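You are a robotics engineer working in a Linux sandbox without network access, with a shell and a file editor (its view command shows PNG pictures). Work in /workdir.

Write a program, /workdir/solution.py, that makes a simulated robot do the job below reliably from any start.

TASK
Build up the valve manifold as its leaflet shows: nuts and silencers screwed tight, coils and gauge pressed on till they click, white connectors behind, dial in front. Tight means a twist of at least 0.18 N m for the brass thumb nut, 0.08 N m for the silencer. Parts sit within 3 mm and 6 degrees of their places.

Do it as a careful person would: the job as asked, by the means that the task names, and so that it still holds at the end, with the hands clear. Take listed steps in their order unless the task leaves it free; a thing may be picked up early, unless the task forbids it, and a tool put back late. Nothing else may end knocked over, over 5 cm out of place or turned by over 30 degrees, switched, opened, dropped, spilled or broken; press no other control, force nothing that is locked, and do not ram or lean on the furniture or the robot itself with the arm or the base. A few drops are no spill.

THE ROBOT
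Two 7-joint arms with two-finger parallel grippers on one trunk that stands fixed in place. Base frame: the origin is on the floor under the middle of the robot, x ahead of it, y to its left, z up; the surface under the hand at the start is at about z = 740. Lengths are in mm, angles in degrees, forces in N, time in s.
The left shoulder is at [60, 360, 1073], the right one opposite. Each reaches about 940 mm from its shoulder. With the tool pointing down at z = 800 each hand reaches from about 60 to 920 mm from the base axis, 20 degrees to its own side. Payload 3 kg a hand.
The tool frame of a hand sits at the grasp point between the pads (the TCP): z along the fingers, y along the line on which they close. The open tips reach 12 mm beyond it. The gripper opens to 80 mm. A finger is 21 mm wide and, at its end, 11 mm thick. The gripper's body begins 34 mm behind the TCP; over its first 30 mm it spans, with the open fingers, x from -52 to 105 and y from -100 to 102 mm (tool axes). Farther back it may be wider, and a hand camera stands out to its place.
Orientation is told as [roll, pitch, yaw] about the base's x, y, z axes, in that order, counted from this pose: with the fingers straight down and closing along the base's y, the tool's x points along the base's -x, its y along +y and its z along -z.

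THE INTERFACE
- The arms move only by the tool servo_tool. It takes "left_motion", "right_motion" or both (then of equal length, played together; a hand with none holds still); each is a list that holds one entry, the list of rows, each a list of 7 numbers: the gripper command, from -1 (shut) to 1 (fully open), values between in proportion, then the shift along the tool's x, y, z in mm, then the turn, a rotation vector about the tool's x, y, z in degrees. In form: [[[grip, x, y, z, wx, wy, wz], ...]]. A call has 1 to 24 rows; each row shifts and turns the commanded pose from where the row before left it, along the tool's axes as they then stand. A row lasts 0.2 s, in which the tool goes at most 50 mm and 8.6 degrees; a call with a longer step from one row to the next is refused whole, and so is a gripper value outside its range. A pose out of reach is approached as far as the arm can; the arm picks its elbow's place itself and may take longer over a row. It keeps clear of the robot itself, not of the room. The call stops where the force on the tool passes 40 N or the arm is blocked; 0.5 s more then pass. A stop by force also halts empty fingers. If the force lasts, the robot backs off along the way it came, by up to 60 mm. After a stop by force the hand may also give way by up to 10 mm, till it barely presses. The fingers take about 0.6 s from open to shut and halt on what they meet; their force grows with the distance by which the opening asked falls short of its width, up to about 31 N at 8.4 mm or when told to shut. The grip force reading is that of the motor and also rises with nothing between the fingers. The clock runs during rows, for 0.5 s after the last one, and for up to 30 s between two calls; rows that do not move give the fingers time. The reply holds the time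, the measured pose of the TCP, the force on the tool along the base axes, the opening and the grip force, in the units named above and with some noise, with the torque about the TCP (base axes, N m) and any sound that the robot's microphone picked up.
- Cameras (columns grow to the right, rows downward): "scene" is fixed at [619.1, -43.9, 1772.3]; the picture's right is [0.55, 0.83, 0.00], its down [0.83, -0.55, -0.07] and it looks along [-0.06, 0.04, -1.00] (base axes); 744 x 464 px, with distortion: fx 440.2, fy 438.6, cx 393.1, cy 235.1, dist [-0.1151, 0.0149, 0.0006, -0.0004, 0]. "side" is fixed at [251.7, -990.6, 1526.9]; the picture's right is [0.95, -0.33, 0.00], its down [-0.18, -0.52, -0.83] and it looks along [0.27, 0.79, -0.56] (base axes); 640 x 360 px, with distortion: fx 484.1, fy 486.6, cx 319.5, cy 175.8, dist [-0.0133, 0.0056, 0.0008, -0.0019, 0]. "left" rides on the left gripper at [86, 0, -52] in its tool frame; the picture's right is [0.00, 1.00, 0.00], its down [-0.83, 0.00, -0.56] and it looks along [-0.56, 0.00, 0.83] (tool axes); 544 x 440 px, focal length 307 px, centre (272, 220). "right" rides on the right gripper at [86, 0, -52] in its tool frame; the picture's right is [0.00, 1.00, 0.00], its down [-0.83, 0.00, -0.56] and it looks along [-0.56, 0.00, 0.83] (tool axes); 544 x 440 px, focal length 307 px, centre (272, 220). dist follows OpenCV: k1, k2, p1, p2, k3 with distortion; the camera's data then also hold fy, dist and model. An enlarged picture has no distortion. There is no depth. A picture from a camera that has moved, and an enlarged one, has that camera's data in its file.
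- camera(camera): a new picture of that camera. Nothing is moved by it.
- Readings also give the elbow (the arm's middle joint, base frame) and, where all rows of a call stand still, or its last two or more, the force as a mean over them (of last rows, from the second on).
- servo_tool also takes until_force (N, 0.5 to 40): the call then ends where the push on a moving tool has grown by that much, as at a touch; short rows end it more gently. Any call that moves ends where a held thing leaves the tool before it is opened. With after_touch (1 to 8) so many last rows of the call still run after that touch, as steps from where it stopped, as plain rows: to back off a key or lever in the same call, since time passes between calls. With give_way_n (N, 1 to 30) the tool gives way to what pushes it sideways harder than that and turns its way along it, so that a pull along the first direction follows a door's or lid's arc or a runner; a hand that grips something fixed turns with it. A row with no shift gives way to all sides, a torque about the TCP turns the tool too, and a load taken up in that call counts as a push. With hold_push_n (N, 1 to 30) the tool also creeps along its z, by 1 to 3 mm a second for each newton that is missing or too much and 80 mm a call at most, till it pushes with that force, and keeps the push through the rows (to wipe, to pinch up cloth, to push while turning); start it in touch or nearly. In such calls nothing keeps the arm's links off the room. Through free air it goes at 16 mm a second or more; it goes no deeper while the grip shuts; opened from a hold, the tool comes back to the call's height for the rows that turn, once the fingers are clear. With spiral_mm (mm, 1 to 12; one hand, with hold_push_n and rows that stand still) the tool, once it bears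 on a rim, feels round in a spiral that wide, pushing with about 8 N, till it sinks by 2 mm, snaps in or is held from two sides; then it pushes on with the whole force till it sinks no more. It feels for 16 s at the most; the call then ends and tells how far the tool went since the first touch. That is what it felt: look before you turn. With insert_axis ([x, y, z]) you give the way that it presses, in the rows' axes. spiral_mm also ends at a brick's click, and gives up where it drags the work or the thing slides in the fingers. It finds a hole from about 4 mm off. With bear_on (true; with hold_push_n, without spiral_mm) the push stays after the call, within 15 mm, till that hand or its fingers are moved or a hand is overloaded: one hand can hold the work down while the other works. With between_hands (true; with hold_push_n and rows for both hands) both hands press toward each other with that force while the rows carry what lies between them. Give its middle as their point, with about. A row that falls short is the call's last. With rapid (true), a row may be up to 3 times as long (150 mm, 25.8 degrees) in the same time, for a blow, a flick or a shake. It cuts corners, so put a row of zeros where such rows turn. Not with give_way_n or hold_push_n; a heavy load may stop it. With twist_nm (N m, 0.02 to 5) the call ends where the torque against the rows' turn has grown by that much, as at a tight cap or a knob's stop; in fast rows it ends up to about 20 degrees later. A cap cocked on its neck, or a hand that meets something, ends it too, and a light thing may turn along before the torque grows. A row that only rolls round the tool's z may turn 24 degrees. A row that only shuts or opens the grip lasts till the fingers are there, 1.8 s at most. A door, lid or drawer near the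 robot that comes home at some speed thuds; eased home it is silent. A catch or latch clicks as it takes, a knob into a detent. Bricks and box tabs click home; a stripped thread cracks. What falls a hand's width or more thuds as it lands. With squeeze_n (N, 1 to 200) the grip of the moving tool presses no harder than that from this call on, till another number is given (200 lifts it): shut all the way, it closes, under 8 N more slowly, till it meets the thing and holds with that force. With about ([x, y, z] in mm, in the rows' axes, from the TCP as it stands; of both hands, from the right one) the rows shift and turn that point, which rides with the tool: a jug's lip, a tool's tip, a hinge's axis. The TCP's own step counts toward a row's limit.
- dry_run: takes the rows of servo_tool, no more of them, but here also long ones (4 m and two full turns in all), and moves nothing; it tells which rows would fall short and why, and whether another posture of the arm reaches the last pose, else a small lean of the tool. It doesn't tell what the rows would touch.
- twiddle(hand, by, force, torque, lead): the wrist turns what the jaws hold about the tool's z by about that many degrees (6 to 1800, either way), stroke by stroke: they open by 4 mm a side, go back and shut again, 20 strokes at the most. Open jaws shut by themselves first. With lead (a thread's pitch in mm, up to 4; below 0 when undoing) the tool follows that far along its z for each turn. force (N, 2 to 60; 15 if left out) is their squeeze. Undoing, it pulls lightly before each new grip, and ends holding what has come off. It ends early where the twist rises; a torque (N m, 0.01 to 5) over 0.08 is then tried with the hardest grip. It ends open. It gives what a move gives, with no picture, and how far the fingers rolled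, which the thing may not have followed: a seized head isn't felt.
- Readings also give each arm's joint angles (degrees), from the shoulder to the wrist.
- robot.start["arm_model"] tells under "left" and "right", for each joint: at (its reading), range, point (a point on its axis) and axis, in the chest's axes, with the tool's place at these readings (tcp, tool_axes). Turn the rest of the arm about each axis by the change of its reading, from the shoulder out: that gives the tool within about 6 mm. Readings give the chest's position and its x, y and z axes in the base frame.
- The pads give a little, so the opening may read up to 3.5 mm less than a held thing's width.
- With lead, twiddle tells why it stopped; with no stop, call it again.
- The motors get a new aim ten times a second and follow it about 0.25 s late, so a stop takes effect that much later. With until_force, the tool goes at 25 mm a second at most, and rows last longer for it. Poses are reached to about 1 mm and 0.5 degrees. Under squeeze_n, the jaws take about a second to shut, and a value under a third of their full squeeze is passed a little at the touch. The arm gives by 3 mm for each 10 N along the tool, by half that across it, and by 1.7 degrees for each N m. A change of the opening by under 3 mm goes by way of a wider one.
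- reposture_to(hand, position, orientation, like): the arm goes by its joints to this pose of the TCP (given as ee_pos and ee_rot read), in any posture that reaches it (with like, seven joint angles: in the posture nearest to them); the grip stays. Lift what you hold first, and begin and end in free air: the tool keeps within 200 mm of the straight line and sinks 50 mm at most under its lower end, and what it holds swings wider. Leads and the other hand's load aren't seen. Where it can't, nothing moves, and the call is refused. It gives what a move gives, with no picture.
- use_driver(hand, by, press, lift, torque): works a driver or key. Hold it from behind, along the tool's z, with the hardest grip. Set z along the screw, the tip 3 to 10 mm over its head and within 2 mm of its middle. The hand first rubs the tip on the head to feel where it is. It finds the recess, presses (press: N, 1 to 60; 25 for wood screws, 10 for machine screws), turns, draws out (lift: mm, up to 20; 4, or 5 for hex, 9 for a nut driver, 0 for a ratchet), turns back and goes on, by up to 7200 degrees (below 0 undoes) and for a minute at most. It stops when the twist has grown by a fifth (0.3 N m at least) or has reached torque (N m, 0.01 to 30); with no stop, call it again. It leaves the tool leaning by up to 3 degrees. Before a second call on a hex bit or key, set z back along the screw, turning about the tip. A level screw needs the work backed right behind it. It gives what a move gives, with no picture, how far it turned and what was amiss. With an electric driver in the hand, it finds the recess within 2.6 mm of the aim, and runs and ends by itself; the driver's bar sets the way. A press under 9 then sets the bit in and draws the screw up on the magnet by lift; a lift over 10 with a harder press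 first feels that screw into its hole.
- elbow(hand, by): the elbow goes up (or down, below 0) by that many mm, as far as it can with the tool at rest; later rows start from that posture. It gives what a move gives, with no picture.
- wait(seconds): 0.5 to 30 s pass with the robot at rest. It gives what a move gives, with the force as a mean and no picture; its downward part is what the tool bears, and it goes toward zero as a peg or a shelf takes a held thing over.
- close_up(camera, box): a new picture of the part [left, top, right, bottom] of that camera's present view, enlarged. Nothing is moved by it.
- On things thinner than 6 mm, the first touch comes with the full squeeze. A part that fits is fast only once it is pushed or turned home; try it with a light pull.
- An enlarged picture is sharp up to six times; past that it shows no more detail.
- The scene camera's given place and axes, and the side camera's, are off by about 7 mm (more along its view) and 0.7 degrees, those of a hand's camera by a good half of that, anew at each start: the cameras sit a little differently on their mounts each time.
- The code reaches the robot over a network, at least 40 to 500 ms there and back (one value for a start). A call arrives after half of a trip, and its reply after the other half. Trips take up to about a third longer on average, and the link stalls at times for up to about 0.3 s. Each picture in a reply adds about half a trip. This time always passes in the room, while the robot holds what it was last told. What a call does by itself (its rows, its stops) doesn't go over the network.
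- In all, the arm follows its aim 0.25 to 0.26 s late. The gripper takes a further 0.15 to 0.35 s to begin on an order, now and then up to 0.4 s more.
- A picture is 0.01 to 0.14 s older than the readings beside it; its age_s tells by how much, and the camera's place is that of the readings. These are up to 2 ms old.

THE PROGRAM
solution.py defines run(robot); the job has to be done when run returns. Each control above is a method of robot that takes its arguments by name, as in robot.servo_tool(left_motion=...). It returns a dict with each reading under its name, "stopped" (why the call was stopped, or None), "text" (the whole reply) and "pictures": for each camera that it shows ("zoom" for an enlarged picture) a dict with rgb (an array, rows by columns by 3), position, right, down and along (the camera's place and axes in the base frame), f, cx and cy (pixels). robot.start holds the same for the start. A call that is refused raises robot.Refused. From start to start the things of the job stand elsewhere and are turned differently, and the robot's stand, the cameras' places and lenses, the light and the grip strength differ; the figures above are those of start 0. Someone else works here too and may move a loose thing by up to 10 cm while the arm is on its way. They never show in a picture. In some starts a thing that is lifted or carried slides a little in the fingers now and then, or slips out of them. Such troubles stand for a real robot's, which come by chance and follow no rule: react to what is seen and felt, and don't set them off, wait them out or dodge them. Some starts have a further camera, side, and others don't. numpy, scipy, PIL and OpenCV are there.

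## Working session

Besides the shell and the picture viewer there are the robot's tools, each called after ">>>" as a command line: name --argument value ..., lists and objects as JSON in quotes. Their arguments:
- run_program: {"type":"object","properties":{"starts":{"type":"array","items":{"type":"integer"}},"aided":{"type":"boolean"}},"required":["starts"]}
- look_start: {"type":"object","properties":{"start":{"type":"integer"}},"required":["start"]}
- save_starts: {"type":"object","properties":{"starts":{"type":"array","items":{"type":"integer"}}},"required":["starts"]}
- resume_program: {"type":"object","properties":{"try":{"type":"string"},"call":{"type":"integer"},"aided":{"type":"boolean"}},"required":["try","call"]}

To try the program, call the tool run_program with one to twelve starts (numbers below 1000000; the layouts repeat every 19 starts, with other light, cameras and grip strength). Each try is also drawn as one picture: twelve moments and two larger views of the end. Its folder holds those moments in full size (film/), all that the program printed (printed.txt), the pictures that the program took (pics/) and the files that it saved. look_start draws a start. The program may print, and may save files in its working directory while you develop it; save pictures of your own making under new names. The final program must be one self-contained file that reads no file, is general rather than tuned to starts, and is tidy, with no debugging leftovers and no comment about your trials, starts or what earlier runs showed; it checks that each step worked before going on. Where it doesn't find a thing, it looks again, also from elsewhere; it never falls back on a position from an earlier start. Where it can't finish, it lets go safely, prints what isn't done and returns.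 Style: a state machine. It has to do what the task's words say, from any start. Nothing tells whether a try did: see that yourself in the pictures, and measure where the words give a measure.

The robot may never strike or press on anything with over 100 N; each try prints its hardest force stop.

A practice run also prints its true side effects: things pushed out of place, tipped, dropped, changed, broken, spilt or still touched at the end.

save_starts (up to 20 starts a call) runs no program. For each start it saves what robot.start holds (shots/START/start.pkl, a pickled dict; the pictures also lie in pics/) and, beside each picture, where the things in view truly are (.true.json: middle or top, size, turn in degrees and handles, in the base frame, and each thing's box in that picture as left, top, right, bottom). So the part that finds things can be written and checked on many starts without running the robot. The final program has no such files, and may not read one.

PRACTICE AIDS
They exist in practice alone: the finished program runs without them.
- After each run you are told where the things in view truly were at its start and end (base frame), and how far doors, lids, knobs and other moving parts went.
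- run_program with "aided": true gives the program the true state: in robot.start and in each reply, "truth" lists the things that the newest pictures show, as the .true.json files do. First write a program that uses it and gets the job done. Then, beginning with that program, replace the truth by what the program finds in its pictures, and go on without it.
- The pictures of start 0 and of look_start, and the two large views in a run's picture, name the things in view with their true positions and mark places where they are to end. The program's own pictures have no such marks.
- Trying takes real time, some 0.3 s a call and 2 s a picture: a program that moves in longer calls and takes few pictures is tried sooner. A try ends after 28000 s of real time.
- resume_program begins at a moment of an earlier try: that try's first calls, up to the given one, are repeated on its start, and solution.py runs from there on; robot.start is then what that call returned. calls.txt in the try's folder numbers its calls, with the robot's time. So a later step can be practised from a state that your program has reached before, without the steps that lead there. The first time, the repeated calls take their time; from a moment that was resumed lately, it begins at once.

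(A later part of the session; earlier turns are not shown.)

View /workdir/runs/030_start21/film.png

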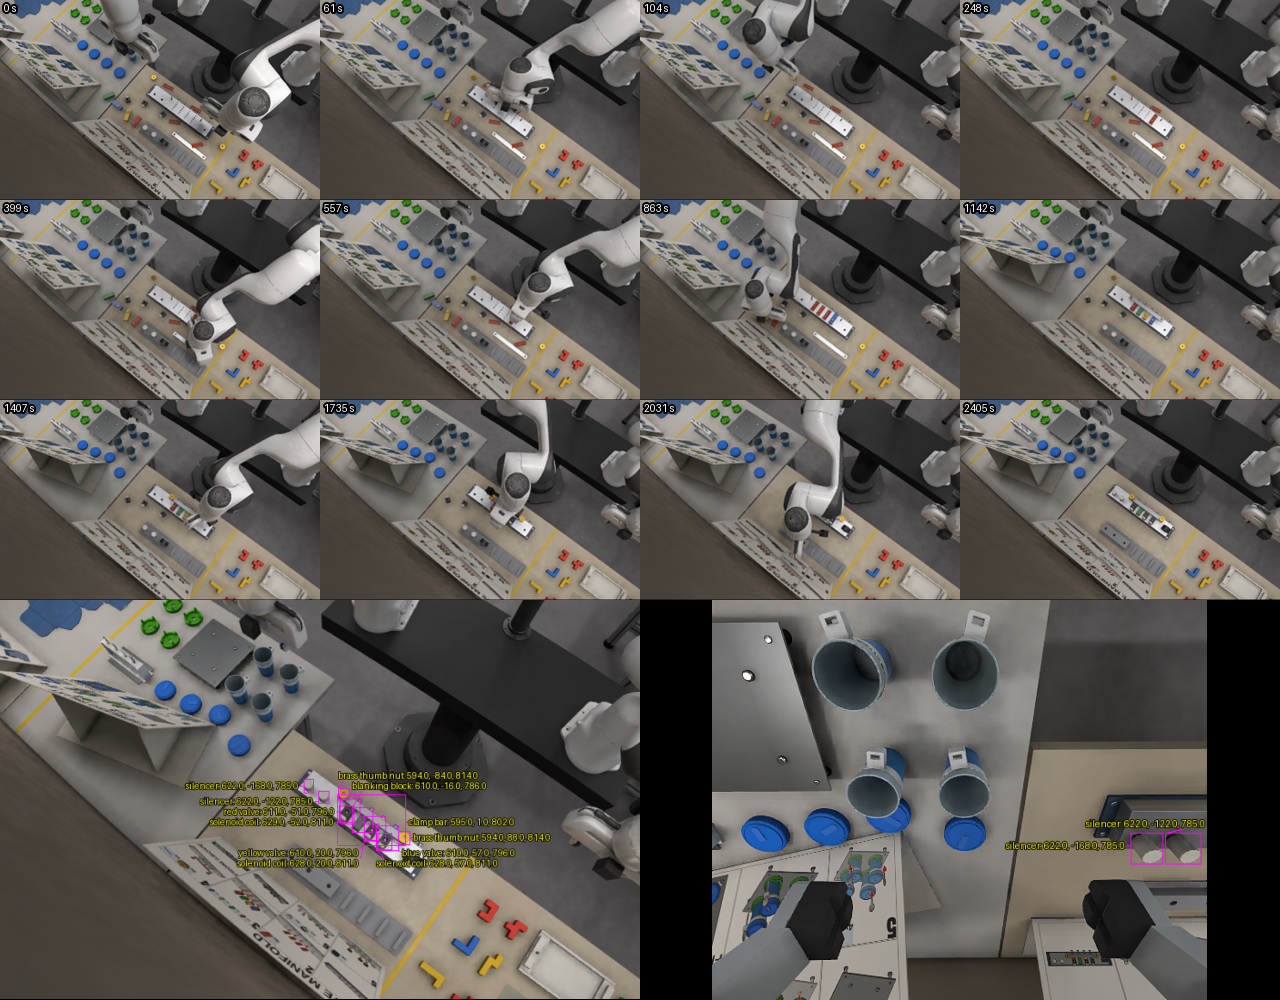

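```bash
cd /workdir; ls; wc -l src/*.py; ls dev; ls runs 2>/dev/null | tail -20
```

```text
__pycache__
dev
pics
runs
shots
solution.py
src
start0
truth.py
   105 src/10_base.py
   205 src/20_shapes.py
    83 src/30_view.py
    35 src/32_colour.py
    88 src/35_calib.py
   209 src/40_fit.py
   177 src/45_scene.py
   210 src/50_find.py
   230 src/60_hand.py
   450 src/65_plan.py
   449 src/70_job.py
  2241 total
ba.py
ba2.py
base0.py
build.sh
cal0.npy
cal_left.npy
cal_right.npy
e1.py
e2.py
e3.py
e4.py
e5.py
e6.py
early.py
ed.py
env.py
fake.py
gr.py
hook.py
late.py
lg.sh
m0.py
m1.py
m2.py
m3.py
m4.py
m5.py
m6.py
meas1.py
meas2.py
miss.py
mont.py
mount_left.npy
mount_right.npy
probe.py
rect.py
scr.py
showv.py
t_cal.py
t_dim.py
t_find.py
t_g.py
t_plan.py
t_plan2.py
t_shape.py
top.py
tops.py
tr.py
util.py
v.py
why.py
x1.py
x2.py
x3.py
025_start9
026_start0
026_start3
026_start4
027_start1
027_start12
027_start14
027_start18
027_start5
027_start7
028_start5
029_start24
029_start31
029_start33
030_start21
030_start25
030_start29
030_start30
030_start43
030_start52
```

```bash
cd /workdir; cat src/10_base.py src/20_shapes.py
```

```text
"""Builds up the valve manifold as its leaflet shows.

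Lengths are in mm, angles in degrees, forces in N. A pose is a 4 x 4 matrix in the
base frame unless its name says otherwise.
"""
import collections
import copy
import dataclasses
import functools
import itertools
import math
import re

import cv2
import numpy as np
from scipy.optimize import least_squares
from scipy.spatial.transform import Rotation


class Trouble(Exception):
    """A step did not go as planned."""


# ---------------------------------------------------------------- poses

def vec(*values):
    return np.array(values, float)


def unit(v):
    return v / np.maximum(np.linalg.norm(v, axis=-1, keepdims=True), 1e-9)


def shift(x=0.0, y=0.0, z=0.0):
    pose = np.eye(4)
    pose[:3, 3] = x, y, z
    return pose


def turn(x=0.0, y=0.0, z=0.0):
    """The pose of a rotation vector."""
    pose = np.eye(4)
    pose[:3, :3] = cv2.Rodrigues(np.radians(vec(x, y, z)))[0]
    return pose


def inverse(pose):
    result = np.eye(4)
    result[:3, :3] = pose[:3, :3].T
    result[:3, 3] = -pose[:3, 3] @ pose[:3, :3]
    return result


def apply(pose, points):
    return np.asarray(points, float) @ pose[:3, :3].T + pose[:3, 3]


def rotation_vector(pose):
    return np.degrees(Rotation.from_matrix(pose[:3, :3]).as_rotvec())


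def placed(pose, position):
    """The same orientation at another position."""
    result = pose.copy()
    result[:3, 3] = position
    return result


def blend(start, end, share):
    """The pose that share of the way from one pose to another."""
    change = inverse(start) @ end
    return start @ shift(*share * change[:3, 3]) @ turn(*share * rotation_vector(change))


def swing(start, end):
    """The shortest rotation vector that takes one direction into another."""
    axis = np.cross(start, end)
    return unit(axis) * math.degrees(math.atan2(np.linalg.norm(axis), np.dot(start, end)))


def angle_between(a, b):
    return math.degrees(math.acos(np.clip(unit(a) @ unit(b), -1, 1)))


def heading(direction):
    return math.degrees(math.atan2(direction[1], direction[0]))


def distance(a, b):
    return float(np.linalg.norm(a[:3, 3] - b[:3, 3]))


def twist(a, b):
    return float(np.linalg.norm(rotation_vector(inverse(a) @ b)))


UP = vec(0, 0, 1)
DOWN = turn(y=180)


def tool_down(yaw=0.0, pitch=0.0):
    """A hand pointing down; a positive pitch makes its camera look down more steeply."""
    return turn(z=yaw) @ turn(y=pitch) @ DOWN


# ---------------------------------------------------------------- shapes

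def spread(start, end, spacing):
    """Points on the lines from start to end."""
    count = math.ceil(np.linalg.norm(end - start, axis=-1).max() / spacing) + 1
    return np.linspace(start, end, count).reshape(-1, 3)


class Solid:
    """A convex prism: an outline drawn up from one height to another in its own frame."""

    def __init__(self, outline, low, high, colour, frame=None):
        frame = np.eye(4) if frame is None else frame
        outline = np.array(outline, float)
        sides = np.roll(outline, -1, axis=0) - outline
        walls = unit(np.stack([sides[:, 1], -sides[:, 0], np.zeros(len(sides))], axis=1))
        self.colour, self.is_round = colour, len(outline) > 8
        self.bottom, self.top = (apply(frame, np.c_[outline, np.full(len(outline), z)]) for z in (low, high))
        self.corners = np.concatenate([self.bottom, self.top])
        self.normals = np.concatenate([walls, [-UP, UP]]) @ frame[:3, :3].T
        self.offsets = (self.corners @ self.normals.T).max(axis=0)
        self.centre = self.corners.mean(axis=0)
        self.radius = np.linalg.norm(self.corners - self.centre, axis=1).max()

    def edges(self):
        """Start, end, the normals of both faces, and whether the faces blend."""
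        count = len(self.bottom)
        for k in range(count):
            following = (k + 1) % count
            yield self.bottom[k], self.bottom[following], self.normals[k], self.normals[-2], False
            yield self.top[k], self.top[following], self.normals[k], self.normals[-1], False
            yield self.bottom[k], self.top[k], self.normals[k], self.normals[k - 1], self.is_round

    def gap(self, points):
        """Roughly the distance of points from the solid, negative inside it."""
        return (points @ self.normals.T - self.offsets).max(axis=-1)

    def hides(self, points, eye, grow):
        """Whether the solid, grown by that much, stands between the points and the eye."""
        ahead = points @ self.normals.T - self.offsets - grow
        rate = (eye - points) @ self.normals.T
        crossing = -ahead / np.where(abs(rate) < 1e-9, 1e-9, rate)
        enter = np.where(rate < 0, crossing, 0).max(axis=1)
        leave = np.where(rate >= 0, crossing, 1).min(axis=1)
        return np.maximum(enter, 0) < np.minimum(leave, 1)

    def rims(self, spacing):
        """Points along the lower and the upper outline."""
        return [np.concatenate([spread(a, b, spacing) for a, b in zip(ring, np.roll(ring, -1, axis=0))])
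                for ring in (self.bottom, self.top)]

    def skin(self, spacing):
        """Points that cover the solid's surface."""
        rims = self.rims(spacing)
        points = np.concatenate([spread(*rims, spacing)] + [spread(rim, rim * 0 + rim.mean(0), spacing) for rim in rims])
        cells = np.round(points / (0.75 * spacing)).astype(int)
        return np.concatenate([points[np.unique(cells, axis=0, return_index=True)[1]], self.corners])

    def patches(self, spacing):
        """Points on the faces, and for each its normal times the area that it stands for."""
        stride = max(1, len(self.bottom) // 8)
        low, high = self.bottom[::stride], self.top[::stride]
        quads = [(low[k - 1], low[k], high[k], high[k - 1]) for k in range(len(low))]
        for ring in (low[::-1], high):
            middle = ring.mean(axis=0)
            quads += [ring] if len(ring) == 4 else [(middle, ring[k - 1], ring[k], middle) for k in range(len(ring))]
        points, areas = [], []
        for a, b, c, d in quads:
            counts = [max(1, round(np.linalg.norm(side) / spacing)) for side in (b - a, c - b)]
            for u, v in itertools.product(*((np.arange(count) + 0.5) / count for count in counts)):
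                along, across = (1 - v) * (b - a) + v * (c - d), (1 - u) * (d - a) + u * (c - b)
                points.append(a + u * (b - a) + v * across)
                areas.append(np.cross(along, across) / np.prod(counts))
        return np.array(points), np.array(areas)


def box(xs, ys, zs, colour=None):
    return Solid([(xs[0], ys[0]), (xs[1], ys[0]), (xs[1], ys[1]), (xs[0], ys[1])], *zs, colour)


def rod(radius, zs, colour=None, frame=None, sides=24):
    angles = (np.arange(sides) + 0.5) * 2 * math.pi / sides
    return Solid(radius * np.c_[np.cos(angles), np.sin(angles)], *zs, colour, frame)


class Shape:
    """Solids with round marks on their faces, and points along their edges and on their faces.

    rests are the shape's own directions that can point up when it lies on the table;
    blanks are solids within which its faces have no certain colour.
    """

    def __init__(self, solids, rings=(), rests=((0, 0, 1),), blanks=(), spacing=2.0, bevel=0.35, roughness=0.35):
        self.solids, self.rests, self.roughness = solids, unit(np.array(rests, float)), roughness
        self.colour = solids[0].colour
        self.least_agreement = 0.22 if self.colour in ("steel", "white") else 0.3
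        self.corners = np.concatenate([solid.corners for solid in solids])
        self.centre = (self.corners.min(axis=0) + self.corners.max(axis=0)) / 2
        self.radius = np.linalg.norm(self.corners - self.centre, axis=1).max()
        self.main_axis = 2 if solids[0].is_round else int(np.ptp(self.corners, axis=0).argmax())
        self.skin = np.concatenate([solid.skin(1.5 * spacing) for solid in solids])
        self.hull = np.concatenate([points for solid in solids
                                    for points in [solid.skin(2.5 * spacing)] + solid.rims(4 if solid.is_round else 1.2)])
        marks = []
        for solid in solids:
            for start, end, first, second, blends in solid.edges():
                count = max(1, round(np.linalg.norm(end - start) / spacing))
                outward = unit(first + second)
                for share in (np.arange(count) + 0.5) / count:
                    point = start + share * (end - start) - (0 if blends else bevel) * outward
                    marks.append((point, unit(end - start), first, second, outward, blends, False, solid.colour))
        for frame, radius in rings:
            for angle in np.arange(0, 360, 30 if radius < 10 else 10):
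                rim = frame @ turn(z=angle) @ shift(radius)
                marks.append((rim[:3, 3], rim[:3, 1], rim[:3, 2], rim[:3, 2], -rim[:3, 0], False, True, self.colour))
        (self.points, self.tangents, self.first, self.second,
         self.outward, self.blends, self.is_ring, self.colours) = map(np.array, zip(*marks))
        self.patches, patch = [], max(4.5, math.sqrt(np.linalg.norm(solids[0].patches(100)[1], axis=1).sum() / 110))
        for solid in solids:
            points, areas = solid.patches(patch)
            bare = self.gap(points + 0.3 * unit(areas)) > 0
            for frame, radius in rings:
                local = apply(inverse(frame), points)
                bare &= (abs(local[:, 2]) > 0.1) | (np.hypot(local[:, 0], local[:, 1]) > radius)
            for blank in blanks:
                bare &= blank.gap(points) > 0
            if bare.any():
                self.patches.append((solid.colour, points[bare], areas[bare]))

    def gap(self, points):
        return np.min([solid.gap(points) for solid in self.solids], axis=0)

    def resting(self, orientation, place):
        """The pose in which the shape touches the table with its centre over that place."""
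        corners = apply(placed(orientation, 0), self.corners - self.centre)
        return placed(orientation, (place[0], place[1], TABLE_Z - corners[:, 2].min())) @ shift(*-self.centre)


def bores(radius, places, low, high):
    """Both mouths of upright holes through a part."""
    return [(frame, radius) for x, y in places for frame in (shift(x, y, high), shift(x, y, low) @ DOWN)]


def valve_shape(colour):
    return Shape([box((-28, 28), (-10, 10), (0, 24), colour), rod(4, (24, 42), "steel", shift(ARMATURE_X), 12),
                  box((-28.35, -23), (-10.35, 10.35), (8.2, 23.7), "black")],
                 rests=[(0, 0, 1), (0, 1, 0), (0, -1, 0), (1, 0, 0), (-1, 0, 0), (0.45, 0, -1)],
                 blanks=[box((-18, 18), (-11, 11), (8, 23)), rod(8, (23, 43), frame=shift(ARMATURE_X))])


TABLE_Z = 740.0
MANIFOLD_HEIGHT = 32.0
ARMATURE_X = 14.0
STUD_X, STUD_Y = -16.0, 86.0
STATIONS = (54.0, 18.0, -18.0, -54.0)
PORTS = np.array([(x, y, 0) for y in STATIONS for x in (-10, 0, 10)], float)
PINS = np.array([(x, y, 0) for y in STATIONS for x in (-21, 21)], float)
SOCKETS = np.array([(8, 127, 0), (12, -124, 0), (12, -170, 0)], float)

RACK_HOLES = np.array([(0, 60, 0), (0, 0, 0), (0, -52, 0)], float)

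MANIFOLD = Shape(
    [box((-32, 32), (-192, 147), (-26, 0), "steel"), box((-36, 36), (-210, 165), (-32, -26), "black")]
    + [rod(3, (0, 45), "steel", shift(STUD_X, y), 8) for y in (-STUD_Y, STUD_Y)]
    + [rod(2, (0, 9), "steel", shift(*pin), 6) for pin in PINS]
    + [rod(6, (32, 46), "steel", shift(0, y, -15) @ turn(y=-90), 8) for y in STATIONS + (127,)], spacing=3)
RACK = Shape(
    [box((-20, 20), (-70, 80), (-17, 0), "steel"), box((-34, 34), (-70, 280), (-20, -17), "steel")]
    + [box((-24, 24), (y - 5, y + 5), (-17, -8), "steel") for y in (115, 165, 215, 265)], spacing=4)
LEAFLET = Shape([box((0, 60), (-275, 240), (0, 340), "white")], spacing=30)
LEAFLET_LEAN = 18.0

SHAPES = {
    "gasket": Shape([box((-28, 28), (-10, 10), (0, 2), "orange")],
                    bores(2.75, [(x, 0) for x in (-21, -10, 0, 10, 21)], 0, 2), bevel=0.15),
    "blue valve": valve_shape("blue"),
    "yellow valve": valve_shape("yellow"),
    "red valve": valve_shape("red"),
    "block": Shape([box((-28, 28), (-10, 10), (0, 24), "green")], [(shift(x) @ DOWN, 2.75) for x in (-21, 21)],
                   rests=[(0, 0, 1), (0, 1, 0), (1, 0, 0), (0, 0, -1)]),
    "bar": Shape([box((-9, 9), (-97, 97), (0, 8), "steel")], bores(3.75, [(0, -STUD_Y), (0, STUD_Y)], 0, 8),
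                 rests=[(0, 0, 1), (1, 0, 0)], spacing=3.5),
    "nut": Shape([rod(13, (5.3, 15), "brass"), rod(8, (0, 5.3), "brass", sides=12)], bores(3.4, [(0, 0)], 0, 15),
                 rests=[(0, 0, 1), (0, 0, -1), (1, 0, 0)], bevel=0.2, roughness=0.45),
    "coil": Shape([box((-11, 11), (-11, 11), (0, 24), "black"), box((11, 18.7), (-8, 8), (4, 20), "white")],
                  bores(4.5, [(0, 0)], 0, 24), rests=[(0, 0, 1), (0, 1, 0), (1, 0, 0), (-1, 0, 0)],
                  spacing=1.5, bevel=0.45),
    "silencer": Shape([rod(10.9, (6, 34), "white"), rod(8.4, (0, 6), "brass", sides=12),
                       rod(4.7, (-8, 0), "brass", sides=12)], rests=[(1, 0, 0), (0, 0, -1)], roughness=0.7),
    "gauge": Shape([rod(20, (-10, 10), "black", shift(z=30.3) @ turn(y=90), 32),
                    box((-7, 7), (-7, 7), (0, 11), "brass"), rod(4, (-12, 0), "steel", sides=12)],
                   [(shift(-10, 0, 30.3) @ turn(y=-90), 18.1)],
                   rests=[(1, 0, 0), (-1, 0, 0), (0, 1, 0.38), (0, -1, 0.38)]),
}
HALF_TURNS = [np.eye(4), turn(z=180)]
ALL_TURNS = [turn(z=angle) for angle in range(0, 360, 15)]


def twins(kind):
    """The turns about its own z that leave a part as it was."""
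    if kind in ("nut", "silencer"):
        return ALL_TURNS
    return HALF_TURNS if kind in ("gasket", "block", "bar") else HALF_TURNS[:1]
```

```bash
cd /workdir; cat src/30_view.py src/32_colour.py src/35_calib.py src/40_fit.py
```

```text
# ---------------------------------------------------------------- pictures

CAMERA_IN_TOOL = np.array([[0, -0.8264, -0.5631, 86], [1, 0, 0, 0],
                           [0, -0.5631, 0.8264, -52], [0, 0, 0, 1]])
PICTURE_SIZE, FOCAL = vec(544, 440), 307


class Lens:
    """What is learnt about a hand's camera: its true mount and its colour cast."""

    def __init__(self):
        self.mount = CAMERA_IN_TOOL.copy()
        self.gain = np.ones(3, np.float32)


class View:
    """What a hand's camera takes in at a pose and an opening of the hand, with the picture if there is one."""

    def __init__(self, lens, tool, opening, picture=None):
        self.lens, self.tool, self.opening = lens, tool, opening
        self.focal, self.size, self.centre = FOCAL, PICTURE_SIZE, PICTURE_SIZE / 2 - 0.5
        self.maps = {}
        if picture is not None:
            self.rgb = np.asarray(picture["rgb"], np.uint8)
            self.focal, self.size = picture["f"], vec(*self.rgb.shape[1::-1])
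            self.centre = vec(picture["cx"], picture["cy"]) - 0.5

    @property
    def camera(self):
        return self.tool @ self.lens.mount

    def project(self, points):
        local = apply(inverse(self.camera), points)
        return self.centre + self.focal * local[..., :2] / np.maximum(local[..., 2:], 1.0)

    def rays(self, pixels):
        flat = (np.asarray(pixels, float) - self.centre) / self.focal
        return np.concatenate([flat, np.ones_like(flat[..., :1])], -1) @ self.camera[:3, :3].T

    def onto(self, pixels, height):
        """Where the rays of these pixels meet a level plane."""
        eye, rays = self.camera[:3, 3], self.rays(pixels)
        return eye + rays * ((height - eye[2]) / np.minimum(rays[..., 2:], -1e-3))

    def scale(self, points):
        """Pixels per mm at these points."""
        return self.focal / np.maximum(apply(inverse(self.camera), points)[..., 2], 1.0)

    @property
    def magnification(self):
        """Pixels per mm on the bench, in the middle of the picture."""
        return float(self.scale(self.onto(self.size / 2, TABLE_Z + 10)))

    def covers(self, pixels, margin=2):
        return np.all((pixels >= margin) & (pixels <= self.size - 1 - margin), axis=-1)

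    def grey(self):
        return cv2.cvtColor(self.rgb, cv2.COLOR_RGB2GRAY).astype(np.float32)

    def smoothed(self, step=1.0):
        """Colours without the camera's cast, blurred to suit samples that many pixels apart."""
        sigma = 0.6 if step < 1.5 else 1.0 if step < 3 else 1.8
        if sigma not in self.maps:
            self.maps[sigma] = cv2.GaussianBlur(self.rgb.astype(np.float32), (0, 0), sigma) * (self.lens.gain / 255)
        return self.maps[sigma]


def sample(image, pixels):
    pixels = np.asarray(pixels, np.float32)
    return cv2.remap(image, pixels[..., 0], pixels[..., 1], cv2.INTER_LINEAR,
                     borderMode=cv2.BORDER_REPLICATE)


def plane_grid(xs, ys, z=0.0):
    x, y = np.meshgrid(xs, ys, indexing="ij")
    return np.stack([x, y, np.full(x.shape, z)], axis=-1)


def disc(radius):
    size = 2 * int(round(radius)) + 1
    return cv2.getStructuringElement(cv2.MORPH_ELLIPSE, (size, size))


HUES = {"orange": (13.3, 6, 0.45), "red": (2.8, 6, 0.5), "yellow": (48, 7, 0.55), "brass": (40.5, 6.5, 0.42),
        "green": (131, 25, 0.25), "blue": (218, 12, 0.45)}
GREYS = ("steel", "white", "black")
TABLE_COLOUR = vec(155, 148, 136)


def ramp(values, low, high):
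    return np.clip((values - low) / (high - low), 0, 1)


def likeness(colours, name):
    """From 0 to 1, how much each colour looks like the named one."""
    hue, saturation, value = cv2.split(cv2.cvtColor(np.ascontiguousarray(colours, np.float32), cv2.COLOR_RGB2HSV))
    if name in HUES:
        middle, width, least = HUES[name]
        off = abs((hue - middle + 180) % 360 - 180)
        vivid = ramp(saturation, least - 0.12, least + 0.05) * ramp(value, 0.06, 0.14)
        return vivid * ramp(off, 1.4 * width, 0.7 * width)
    if name == "black":
        return ramp(value, 0.4, 0.27) * ramp(saturation * value, 0.07, 0.035)
    warmth = (colours[..., 0] - colours[..., 2]) / (value + 0.02)
    if name == "white":
        return ramp(value, 0.22, 0.4) * ramp(saturation, 0.22, 0.14) * ramp(warmth, 0.1, 0.05) * ramp(warmth, -0.08, -0.03)
    return ramp(saturation, 0.4, 0.28) * ramp(warmth, 0.07, 0.0)


def colour_gain(view, manifold):
    """The gains that give the table around the manifold its proper colour."""
    grid = plane_grid(np.r_[-95:-55:4, 50:125:4], np.arange(-250, 250, 4), -MANIFOLD_HEIGHT)
    pixels = view.project(apply(manifold, grid))
    colours = sample(view.rgb.astype(np.float32) + 1, pixels)[view.covers(pixels)]
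    brightness = colours.mean(axis=1, keepdims=True)
    return (TABLE_COLOUR / np.median(colours / brightness, axis=0) / np.median(brightness)).astype(np.float32)


# ---------------------------------------------------------------- manifold and camera mounts

def dark_spots(view, frame, xs, ys, radius):
    """How much darker than its surroundings each point of the frame's plane looks."""
    step = xs[1] - xs[0]
    pixels = view.project(apply(frame, plane_grid(xs, ys)))
    flat = cv2.GaussianBlur(sample(view.grey(), pixels), (0, 0), 0.6)
    around = cv2.morphologyEx(flat, cv2.MORPH_CLOSE, disc(radius / step))
    return (1 - flat / np.maximum(around, 20)) * (around > 20) * view.covers(pixels)


def match_manifold(view, frame, reach, yaws):
    """The level pose near the frame that best explains the holes and pins in the view, with its score.

    Several heights are tried, since the camera may sit nearer or farther than it is said to.
    """
    return max((match_holes(view, frame @ shift(z=rise), reach, yaws) for rise in range(-18, 19, 6)),
               key=lambda match: match[0])


def match_holes(view, frame, reach, yaws):
    step = 0.75
    xs = np.arange(-reach[0] - 90, reach[0] + 90, step)
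    ys = np.arange(-reach[1] - 190, reach[1] + 190, step)
    small, large = (cv2.GaussianBlur(dark_spots(view, frame, xs, ys, radius), (0, 0), 1.3)
                    for radius in (4.5, 9))
    sight = apply(inverse(frame), view.camera[:3, 3])
    pins = PINS + vec(*(-4 * sight[:2] / sight[2]), 0)
    rows, columns = int(2 * reach[0] / step), int(2 * reach[1] / step)
    best = 0, frame
    for yaw in yaws:
        total = np.zeros((rows, columns), np.float32)
        for spots, points, weight in ((small, PORTS, 1), (small, pins, 0.5), (large, SOCKETS, 1)):
            for x, y, _ in apply(turn(z=yaw), points):
                i, j = int(round((x + 90) / step)), int(round((y + 190) / step))
                total += weight * np.minimum(spots[i:i + rows, j:j + columns], 0.45)
        i, j = np.unravel_index(total.argmax(), total.shape)
        if total[i, j] > best[0]:
            best = total[i, j], frame @ shift(i * step - reach[0], j * step - reach[1]) @ turn(z=yaw)
    return best


def port_pixels(view, frame):
    """The ports that the view shows clearly: their places on the manifold and their pixels."""
    xs = np.arange(-6, 6.01, 0.2)
    grid = plane_grid(xs, xs)
    radius = np.linalg.norm(grid, axis=-1)
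    grey, found = view.grey(), []
    for port in PORTS:
        centre = port.copy()
        for _ in range(4):
            pixels = view.project(apply(frame, centre + grid))
            patch = sample(grey, pixels)
            dark, light = np.median(patch[radius < 1.8]), np.percentile(patch[abs(radius - 4) < 0.5], 35)
            weight = np.clip((light - patch) / max(light - dark, 1) * 2 - 0.5, 0, 1) * (radius < 4)
            centre = centre + (grid * weight[..., None]).sum((0, 1)) / max(weight.sum(), 1)
        is_round = weight[abs(radius - 3.7) < 0.3].mean() < 0.06 and weight[radius < 2].mean() > 0.9
        if is_round and dark < 0.75 * light and view.covers(pixels).all():
            found.append((port, view.project(apply(frame, centre))))
    return found


def adjust(sightings, frame):
    """Fits the manifold's pose and the cameras' mounts to the ports seen.

    The mounts are updated in place. Returns the pose and the misfit in mm.
    """
    lenses = list({id(view.lens): view.lens for view, _ in sightings}.values())

    def unpack(x):
        for k, lens in enumerate(lenses):
            error = x[4 + 6 * k:10 + 6 * k]
            lens.mount = CAMERA_IN_TOOL @ shift(*error[:3]) @ turn(*error[3:])
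        return frame @ shift(*x[:3]) @ turn(z=x[3])

    def misfits(x):
        pose, result = unpack(x), []
        for view, found in sightings:
            points = apply(pose, [port for port, _ in found])
            result.append((view.project(points) - [pixel for _, pixel in found]) / view.scale(points)[:, None])
        return np.concatenate(result).ravel()

    weights = np.concatenate([[0, 0, 0.02, 0]] + [[0.03] * 3 + [0.3] * 3] * len(lenses))
    x = least_squares(lambda x: np.concatenate([misfits(x), weights * x]), np.zeros(len(weights)),
                      loss="soft_l1", f_scale=0.3).x
    return unpack(x), float(np.sqrt(np.mean(misfits(x) ** 2)))


# ---------------------------------------------------------------- fitting shapes to pictures

FREE = vec(0.01, 0.01, 0.01, 0.01, 0.01, 0.01)
LEVEL = vec(0.01, 0.01, 50, 50, 50, 0.01)
BETWEEN_PADS = vec(10, 5, 0.1, 5, 0.5, 5)


@functools.cache
def finger_solids(opening):
    half = opening / 2
    outlines = ([(-7, half), (11.5, half), (11.5, half + 15), (-7, half + 15)],
                [(-36, half + 9), (-7, half + 6), (-7, half + 16), (-25, half + 26), (-36, half + 26)])
    return [Solid([(z, sign * y) for z, y in outline][::sign], -10, 10, None, turn(y=-90))
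            for outline in outlines for sign in (1, -1)]


def in_sight(view, points, others, grow=1.0):
    """Which points are in the picture, and hidden neither by the fingers nor by other things."""
    eye = view.camera[:3, 3]
    seen = view.covers(view.project(points), 4) & ((points - eye) @ view.camera[:3, 2] > 20)
    middle = points.mean(axis=0)
    spread = np.linalg.norm(points - middle, axis=1).max()
    sight = unit(eye - middle)
    for solids, pose, margin in [(finger_solids(round(view.opening)), view.tool, grow)] + [(s.solids, p, -0.6) for s, p in others]:
        back = inverse(pose)
        centres = apply(pose, [solid.centre for solid in solids]) - middle
        aside = np.linalg.norm(np.cross(centres, sight), axis=1)
        for solid, offset in zip(solids, aside):
            if offset < solid.radius + spread + 2:
                seen &= ~solid.hides(apply(back, points), apply(back, eye), margin)
    return seen


class Edges:
    """The edges that one view shows near those of a shape in a pose."""

    def __init__(self, shape, pose, view, others, reach):
        eye = apply(inverse(pose), view.camera[:3, 3])
        sight = eye - shape.points
        first, second = ((normals * sight).sum(axis=1) > 0 for normals in (shape.first, shape.second))
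        chosen = np.flatnonzero((first != second) | (first & second & ~shape.blends))
        for solid in shape.solids:
            chosen = chosen[~solid.hides(shape.points[chosen], eye, -0.5)]
        self.total = len(chosen)
        if len(chosen):
            chosen = chosen[in_sight(view, apply(pose, shape.points[chosen]), others)]
        self.count = len(chosen)
        if not self.count:
            return
        self.index, self.shape = chosen, shape
        local = shape.points[chosen]
        points = apply(pose, local)
        across = unit(np.cross(shape.tangents[chosen], sight[chosen]))
        across *= np.sign((across * shape.outward[chosen]).sum(axis=1, keepdims=True) + 1e-9)
        self.jacobian = np.c_[across, np.radians(np.cross(local - shape.centre, across))]
        self.pixel = float(1 / view.scale(points).mean())
        step = max(0.7 * self.pixel, reach / 12)
        span = math.ceil(reach / step) + 3
        offsets = np.arange(-span, span + 1) * step
        lines = local[:, None] + offsets[:, None] * across[:, None]
        along = shape.tangents[chosen][:, None] * np.where(shape.is_ring[chosen], 0.3, 0.6)[:, None, None]
        image = view.smoothed(step / self.pixel)
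        colours = np.mean([sample(image, view.project(apply(pose, lines + k * along))) for k in (-1, 0, 1)], axis=0)
        roots = np.sqrt(colours + 0.02)
        change = np.linalg.norm(roots[:, 2:] - roots[:, :-2], axis=-1)
        strength = change / (change + 0.035)
        like = np.zeros(colours.shape[:2], np.float32)
        for colour in set(shape.colours[chosen]):
            rows = shape.colours[chosen] == colour
            like[rows] = np.maximum(likeness(colours[rows], colour), 0.4 * (colour in ("steel", "white")))
        self.is_outline = (first != second)[chosen] | shape.is_ring[chosen]
        inside, outside = np.maximum(like[:, :-6], like[:, 1:-5]), np.minimum(like[:, 6:], like[:, 5:-1])
        fits = np.where(self.is_outline[:, None], inside * (1 - 0.5 * outside), np.maximum(inside, outside))
        before, here, after = change[:, 1:-3], change[:, 2:-2], change[:, 3:-1]
        peaks = strength[:, 2:-2] * (0.15 + 0.85 * fits) * (here > before) * (here >= after)
        places = offsets[3:-3] + step * np.clip(0.5 * (after - before) / (2 * here - before - after + 1e-6), -0.5, 0.5)
        best = np.argsort(-peaks, axis=1)[:, :4]
        self.places, self.peaks = np.take_along_axis(places, best, 1), np.take_along_axis(peaks, best, 1)

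    def support(self):
        """For each edge point, how well the picture bears it out, from 0 to 1."""
        width = math.hypot(self.shape.roughness, 0.7 * self.pixel)
        return (self.peaks * np.exp(-0.5 * (self.places / width) ** 2)).max(axis=1)


def nudge(shape, pose, change):
    """The pose shifted and turned about the shape's centre, in its own axes."""
    return pose @ shift(*(shape.centre + change[:3])) @ turn(*change[3:]) @ shift(*-shape.centre)


def refine(shape, pose, views, others=(), reach=3.0, stiffness=FREE, frame=None):
    """Moves the shape till its edges lie on those of the views.

    stiffness weighs the shifts and turns that lead away from the given pose, along the axes
    of the frame, or else along those of the base and about the shape's centre.
    """
    start = pose
    frame = shift(*apply(pose, shape.centre)) if frame is None else frame
    lever = np.cross(np.eye(3), apply(inverse(pose), frame[:3, 3]) - shape.centre).T
    to_frame = np.kron(np.eye(2), (inverse(frame) @ pose)[:3, :3])
    to_frame[:3, 3:] = to_frame[:3, :3] @ np.radians(lever)
    spring = to_frame.T @ np.diag(stiffness) @ to_frame
    for reach in [r for r in (reach, reach / 2, reach / 4) if r > 1.2] + [1.2, 0.8]:
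        found = [edges for edges in (Edges(shape, pose, view, others, max(reach, 2 / view.scale(pose[:3, 3])))
                                     for view in views) if edges.count]
        if not found:
            break
        jacobian, places, peaks = (np.concatenate([getattr(edges, name) for edges in found])
                                   for name in ("jacobian", "places", "peaks"))
        blur = np.concatenate([np.full(edges.count, 0.7 * edges.pixel) for edges in found])[:, None]
        back = np.r_[apply(inverse(pose) @ start, shape.centre) - shape.centre, rotation_vector(inverse(pose) @ start)]
        change = np.zeros(6)
        for width in np.geomspace(0.6 * reach, 0.2 * reach, 8):
            variance = width ** 2 + blur ** 2
            weights = peaks ** 2 * np.exp(-0.5 * (places - (jacobian @ change)[:, None]) ** 2 / variance)
            weights /= (weights.sum(axis=1, keepdims=True) + 0.08) * variance * 20
            change = np.linalg.solve((jacobian.T * weights.sum(axis=1)) @ jacobian + spring,
                                     jacobian.T @ (weights * places).sum(axis=1) + spring @ back)
        pose = nudge(shape, pose, change)
    return pose


class Fit:
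    """A pose of a shape, and how well some views bear it out."""

    def __init__(self, shape, pose, views, others=()):
        self.shape, self.pose, self.views, self.others = shape, pose, views, others
        found = [Edges(shape, pose, view, others, max(1.2, 2.5 / view.scale(pose[:3, 3]))) for view in views]
        found = [edges for edges in found if edges.count > 0.2 * edges.total]
        support = np.concatenate([[0]] + [edges.support() for edges in found])
        weights = np.concatenate([[1]] + [np.where(edges.is_outline, 1, 0.5) / edges.pixel for edges in found])
        self.agreement, self.weight = float(support @ weights / weights.sum()), weights.sum()

    def merit(self):
        """A measure for choosing between poses of one thing; it counts the colours of small features too."""
        total = (self.agreement - 0.12) * self.weight * (1 + 0.05 * self.pose[2, 2])
        features = [patch for patch in self.shape.patches if patch[0] != self.shape.colour]
        for view, (colour, points, areas) in itertools.product(self.views, features):
            eye, placed_points = apply(inverse(self.pose), view.camera[:3, 3]), apply(self.pose, points)
            seen = in_sight(view, placed_points, self.others) & ~self.shape.solids[0].hides(points, eye, -0.3)
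            like = likeness(sample(view.smoothed(), view.project(placed_points)[None]), colour)[0]
            total += 0.2 * view.scale(self.pose[:3, 3]) * (seen * np.maximum(areas @ unit(eye), 0)) @ (like - 0.4)
        return total


@functools.cache
def lookalikes(shape):
    """The turns that leave a shape's main body about where it was."""
    body, found = shape.solids[0], []
    for rotation in Rotation.create_group("O").as_rotvec(degrees=True):
        change = shift(*body.centre) @ turn(*rotation) @ shift(*-body.centre)
        if body.gap(apply(change, body.corners)).max() < 2.5:
            found.append(change)
    return found


def righted(shape, pose):
    """The pose turned into the shape's nearest rest."""
    up = min(shape.rests @ pose[:3, :3].T, key=lambda rest: angle_between(rest, UP))
    return placed(turn(*swing(up, UP)) @ pose, pose[:3, 3])


def laid_down(shape, pose, eye, floor):
    """The pose at rest that looks about the same from the eye, or None.

    The shape stands upright with its origin at the floor's height, or without one lies on the table.
    """
    centre = apply(pose, shape.centre)
    level = shape.resting(righted(shape, pose) if floor is None else turn(*swing(pose[:3, 2], UP)) @ pose, centre)
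    if floor is not None:
        level[2, 3] = floor
    rise = apply(level, shape.centre)[2] - centre[2]
    if twist(level, pose) > 9 or not -5 < rise < 8:
        return None
    return shift(*(rise * (centre - eye)[:2] / (centre - eye)[2])) @ level


def fit(shape, pose, views, others, floors):
    """The best fit near a pose; it also tries the shape turned round, and at rest on the table or a floor."""
    pose = refine(shape, pose, views, others)
    turned = [Fit(shape, pose @ change, views, others) for change in lookalikes(shape)]
    fits = []
    for option in sorted(turned, key=lambda option: -option.merit)[:1 + len(turned) // 8]:
        free = refine(shape, option.pose, views, others, 2.0)
        if apply(free, shape.corners)[:, 2].min() > TABLE_Z - 1.5:
            fits.append(Fit(shape, free, views, others))
        for floor in (None, *floors):
            level = laid_down(shape, free, views[-1].camera[:3, 3], floor)
            if level is not None:
                fits.append(Fit(shape, refine(shape, level, views, others, 2.0, LEVEL), views, others))
                fits[-1].merit *= 1.07
    return max(fits, key=lambda option: option.merit, default=Fit(shape, pose, (), others))


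def fit_held(shape, pose, view, contact):
    """The best fit of a part that may have slid down between the pads, or swivelled about their contact."""
    closing = view.tool[:3, 1]
    sideways = unit(np.cross(closing, UP))
    frame = shift(*apply(view.tool, contact))
    frame[:3, :3] = np.stack([sideways, closing, np.cross(sideways, closing)], axis=1)
    options = []
    for slide, angle in itertools.product((0, -3, 3, 7, 11), (0, -10, 10, -22, 22)):
        start = frame @ shift(z=-slide) @ turn(y=angle) @ inverse(frame) @ pose
        result = Fit(shape, refine(shape, start, [view], (), 3.0, BETWEEN_PADS, frame), [view])
        options.append((result.agreement * (1 - 0.012 * abs(slide) - 0.006 * abs(angle) - 0.05 * bool(options)), result))
    return max(options, key=lambda option: option[0])[1]
```

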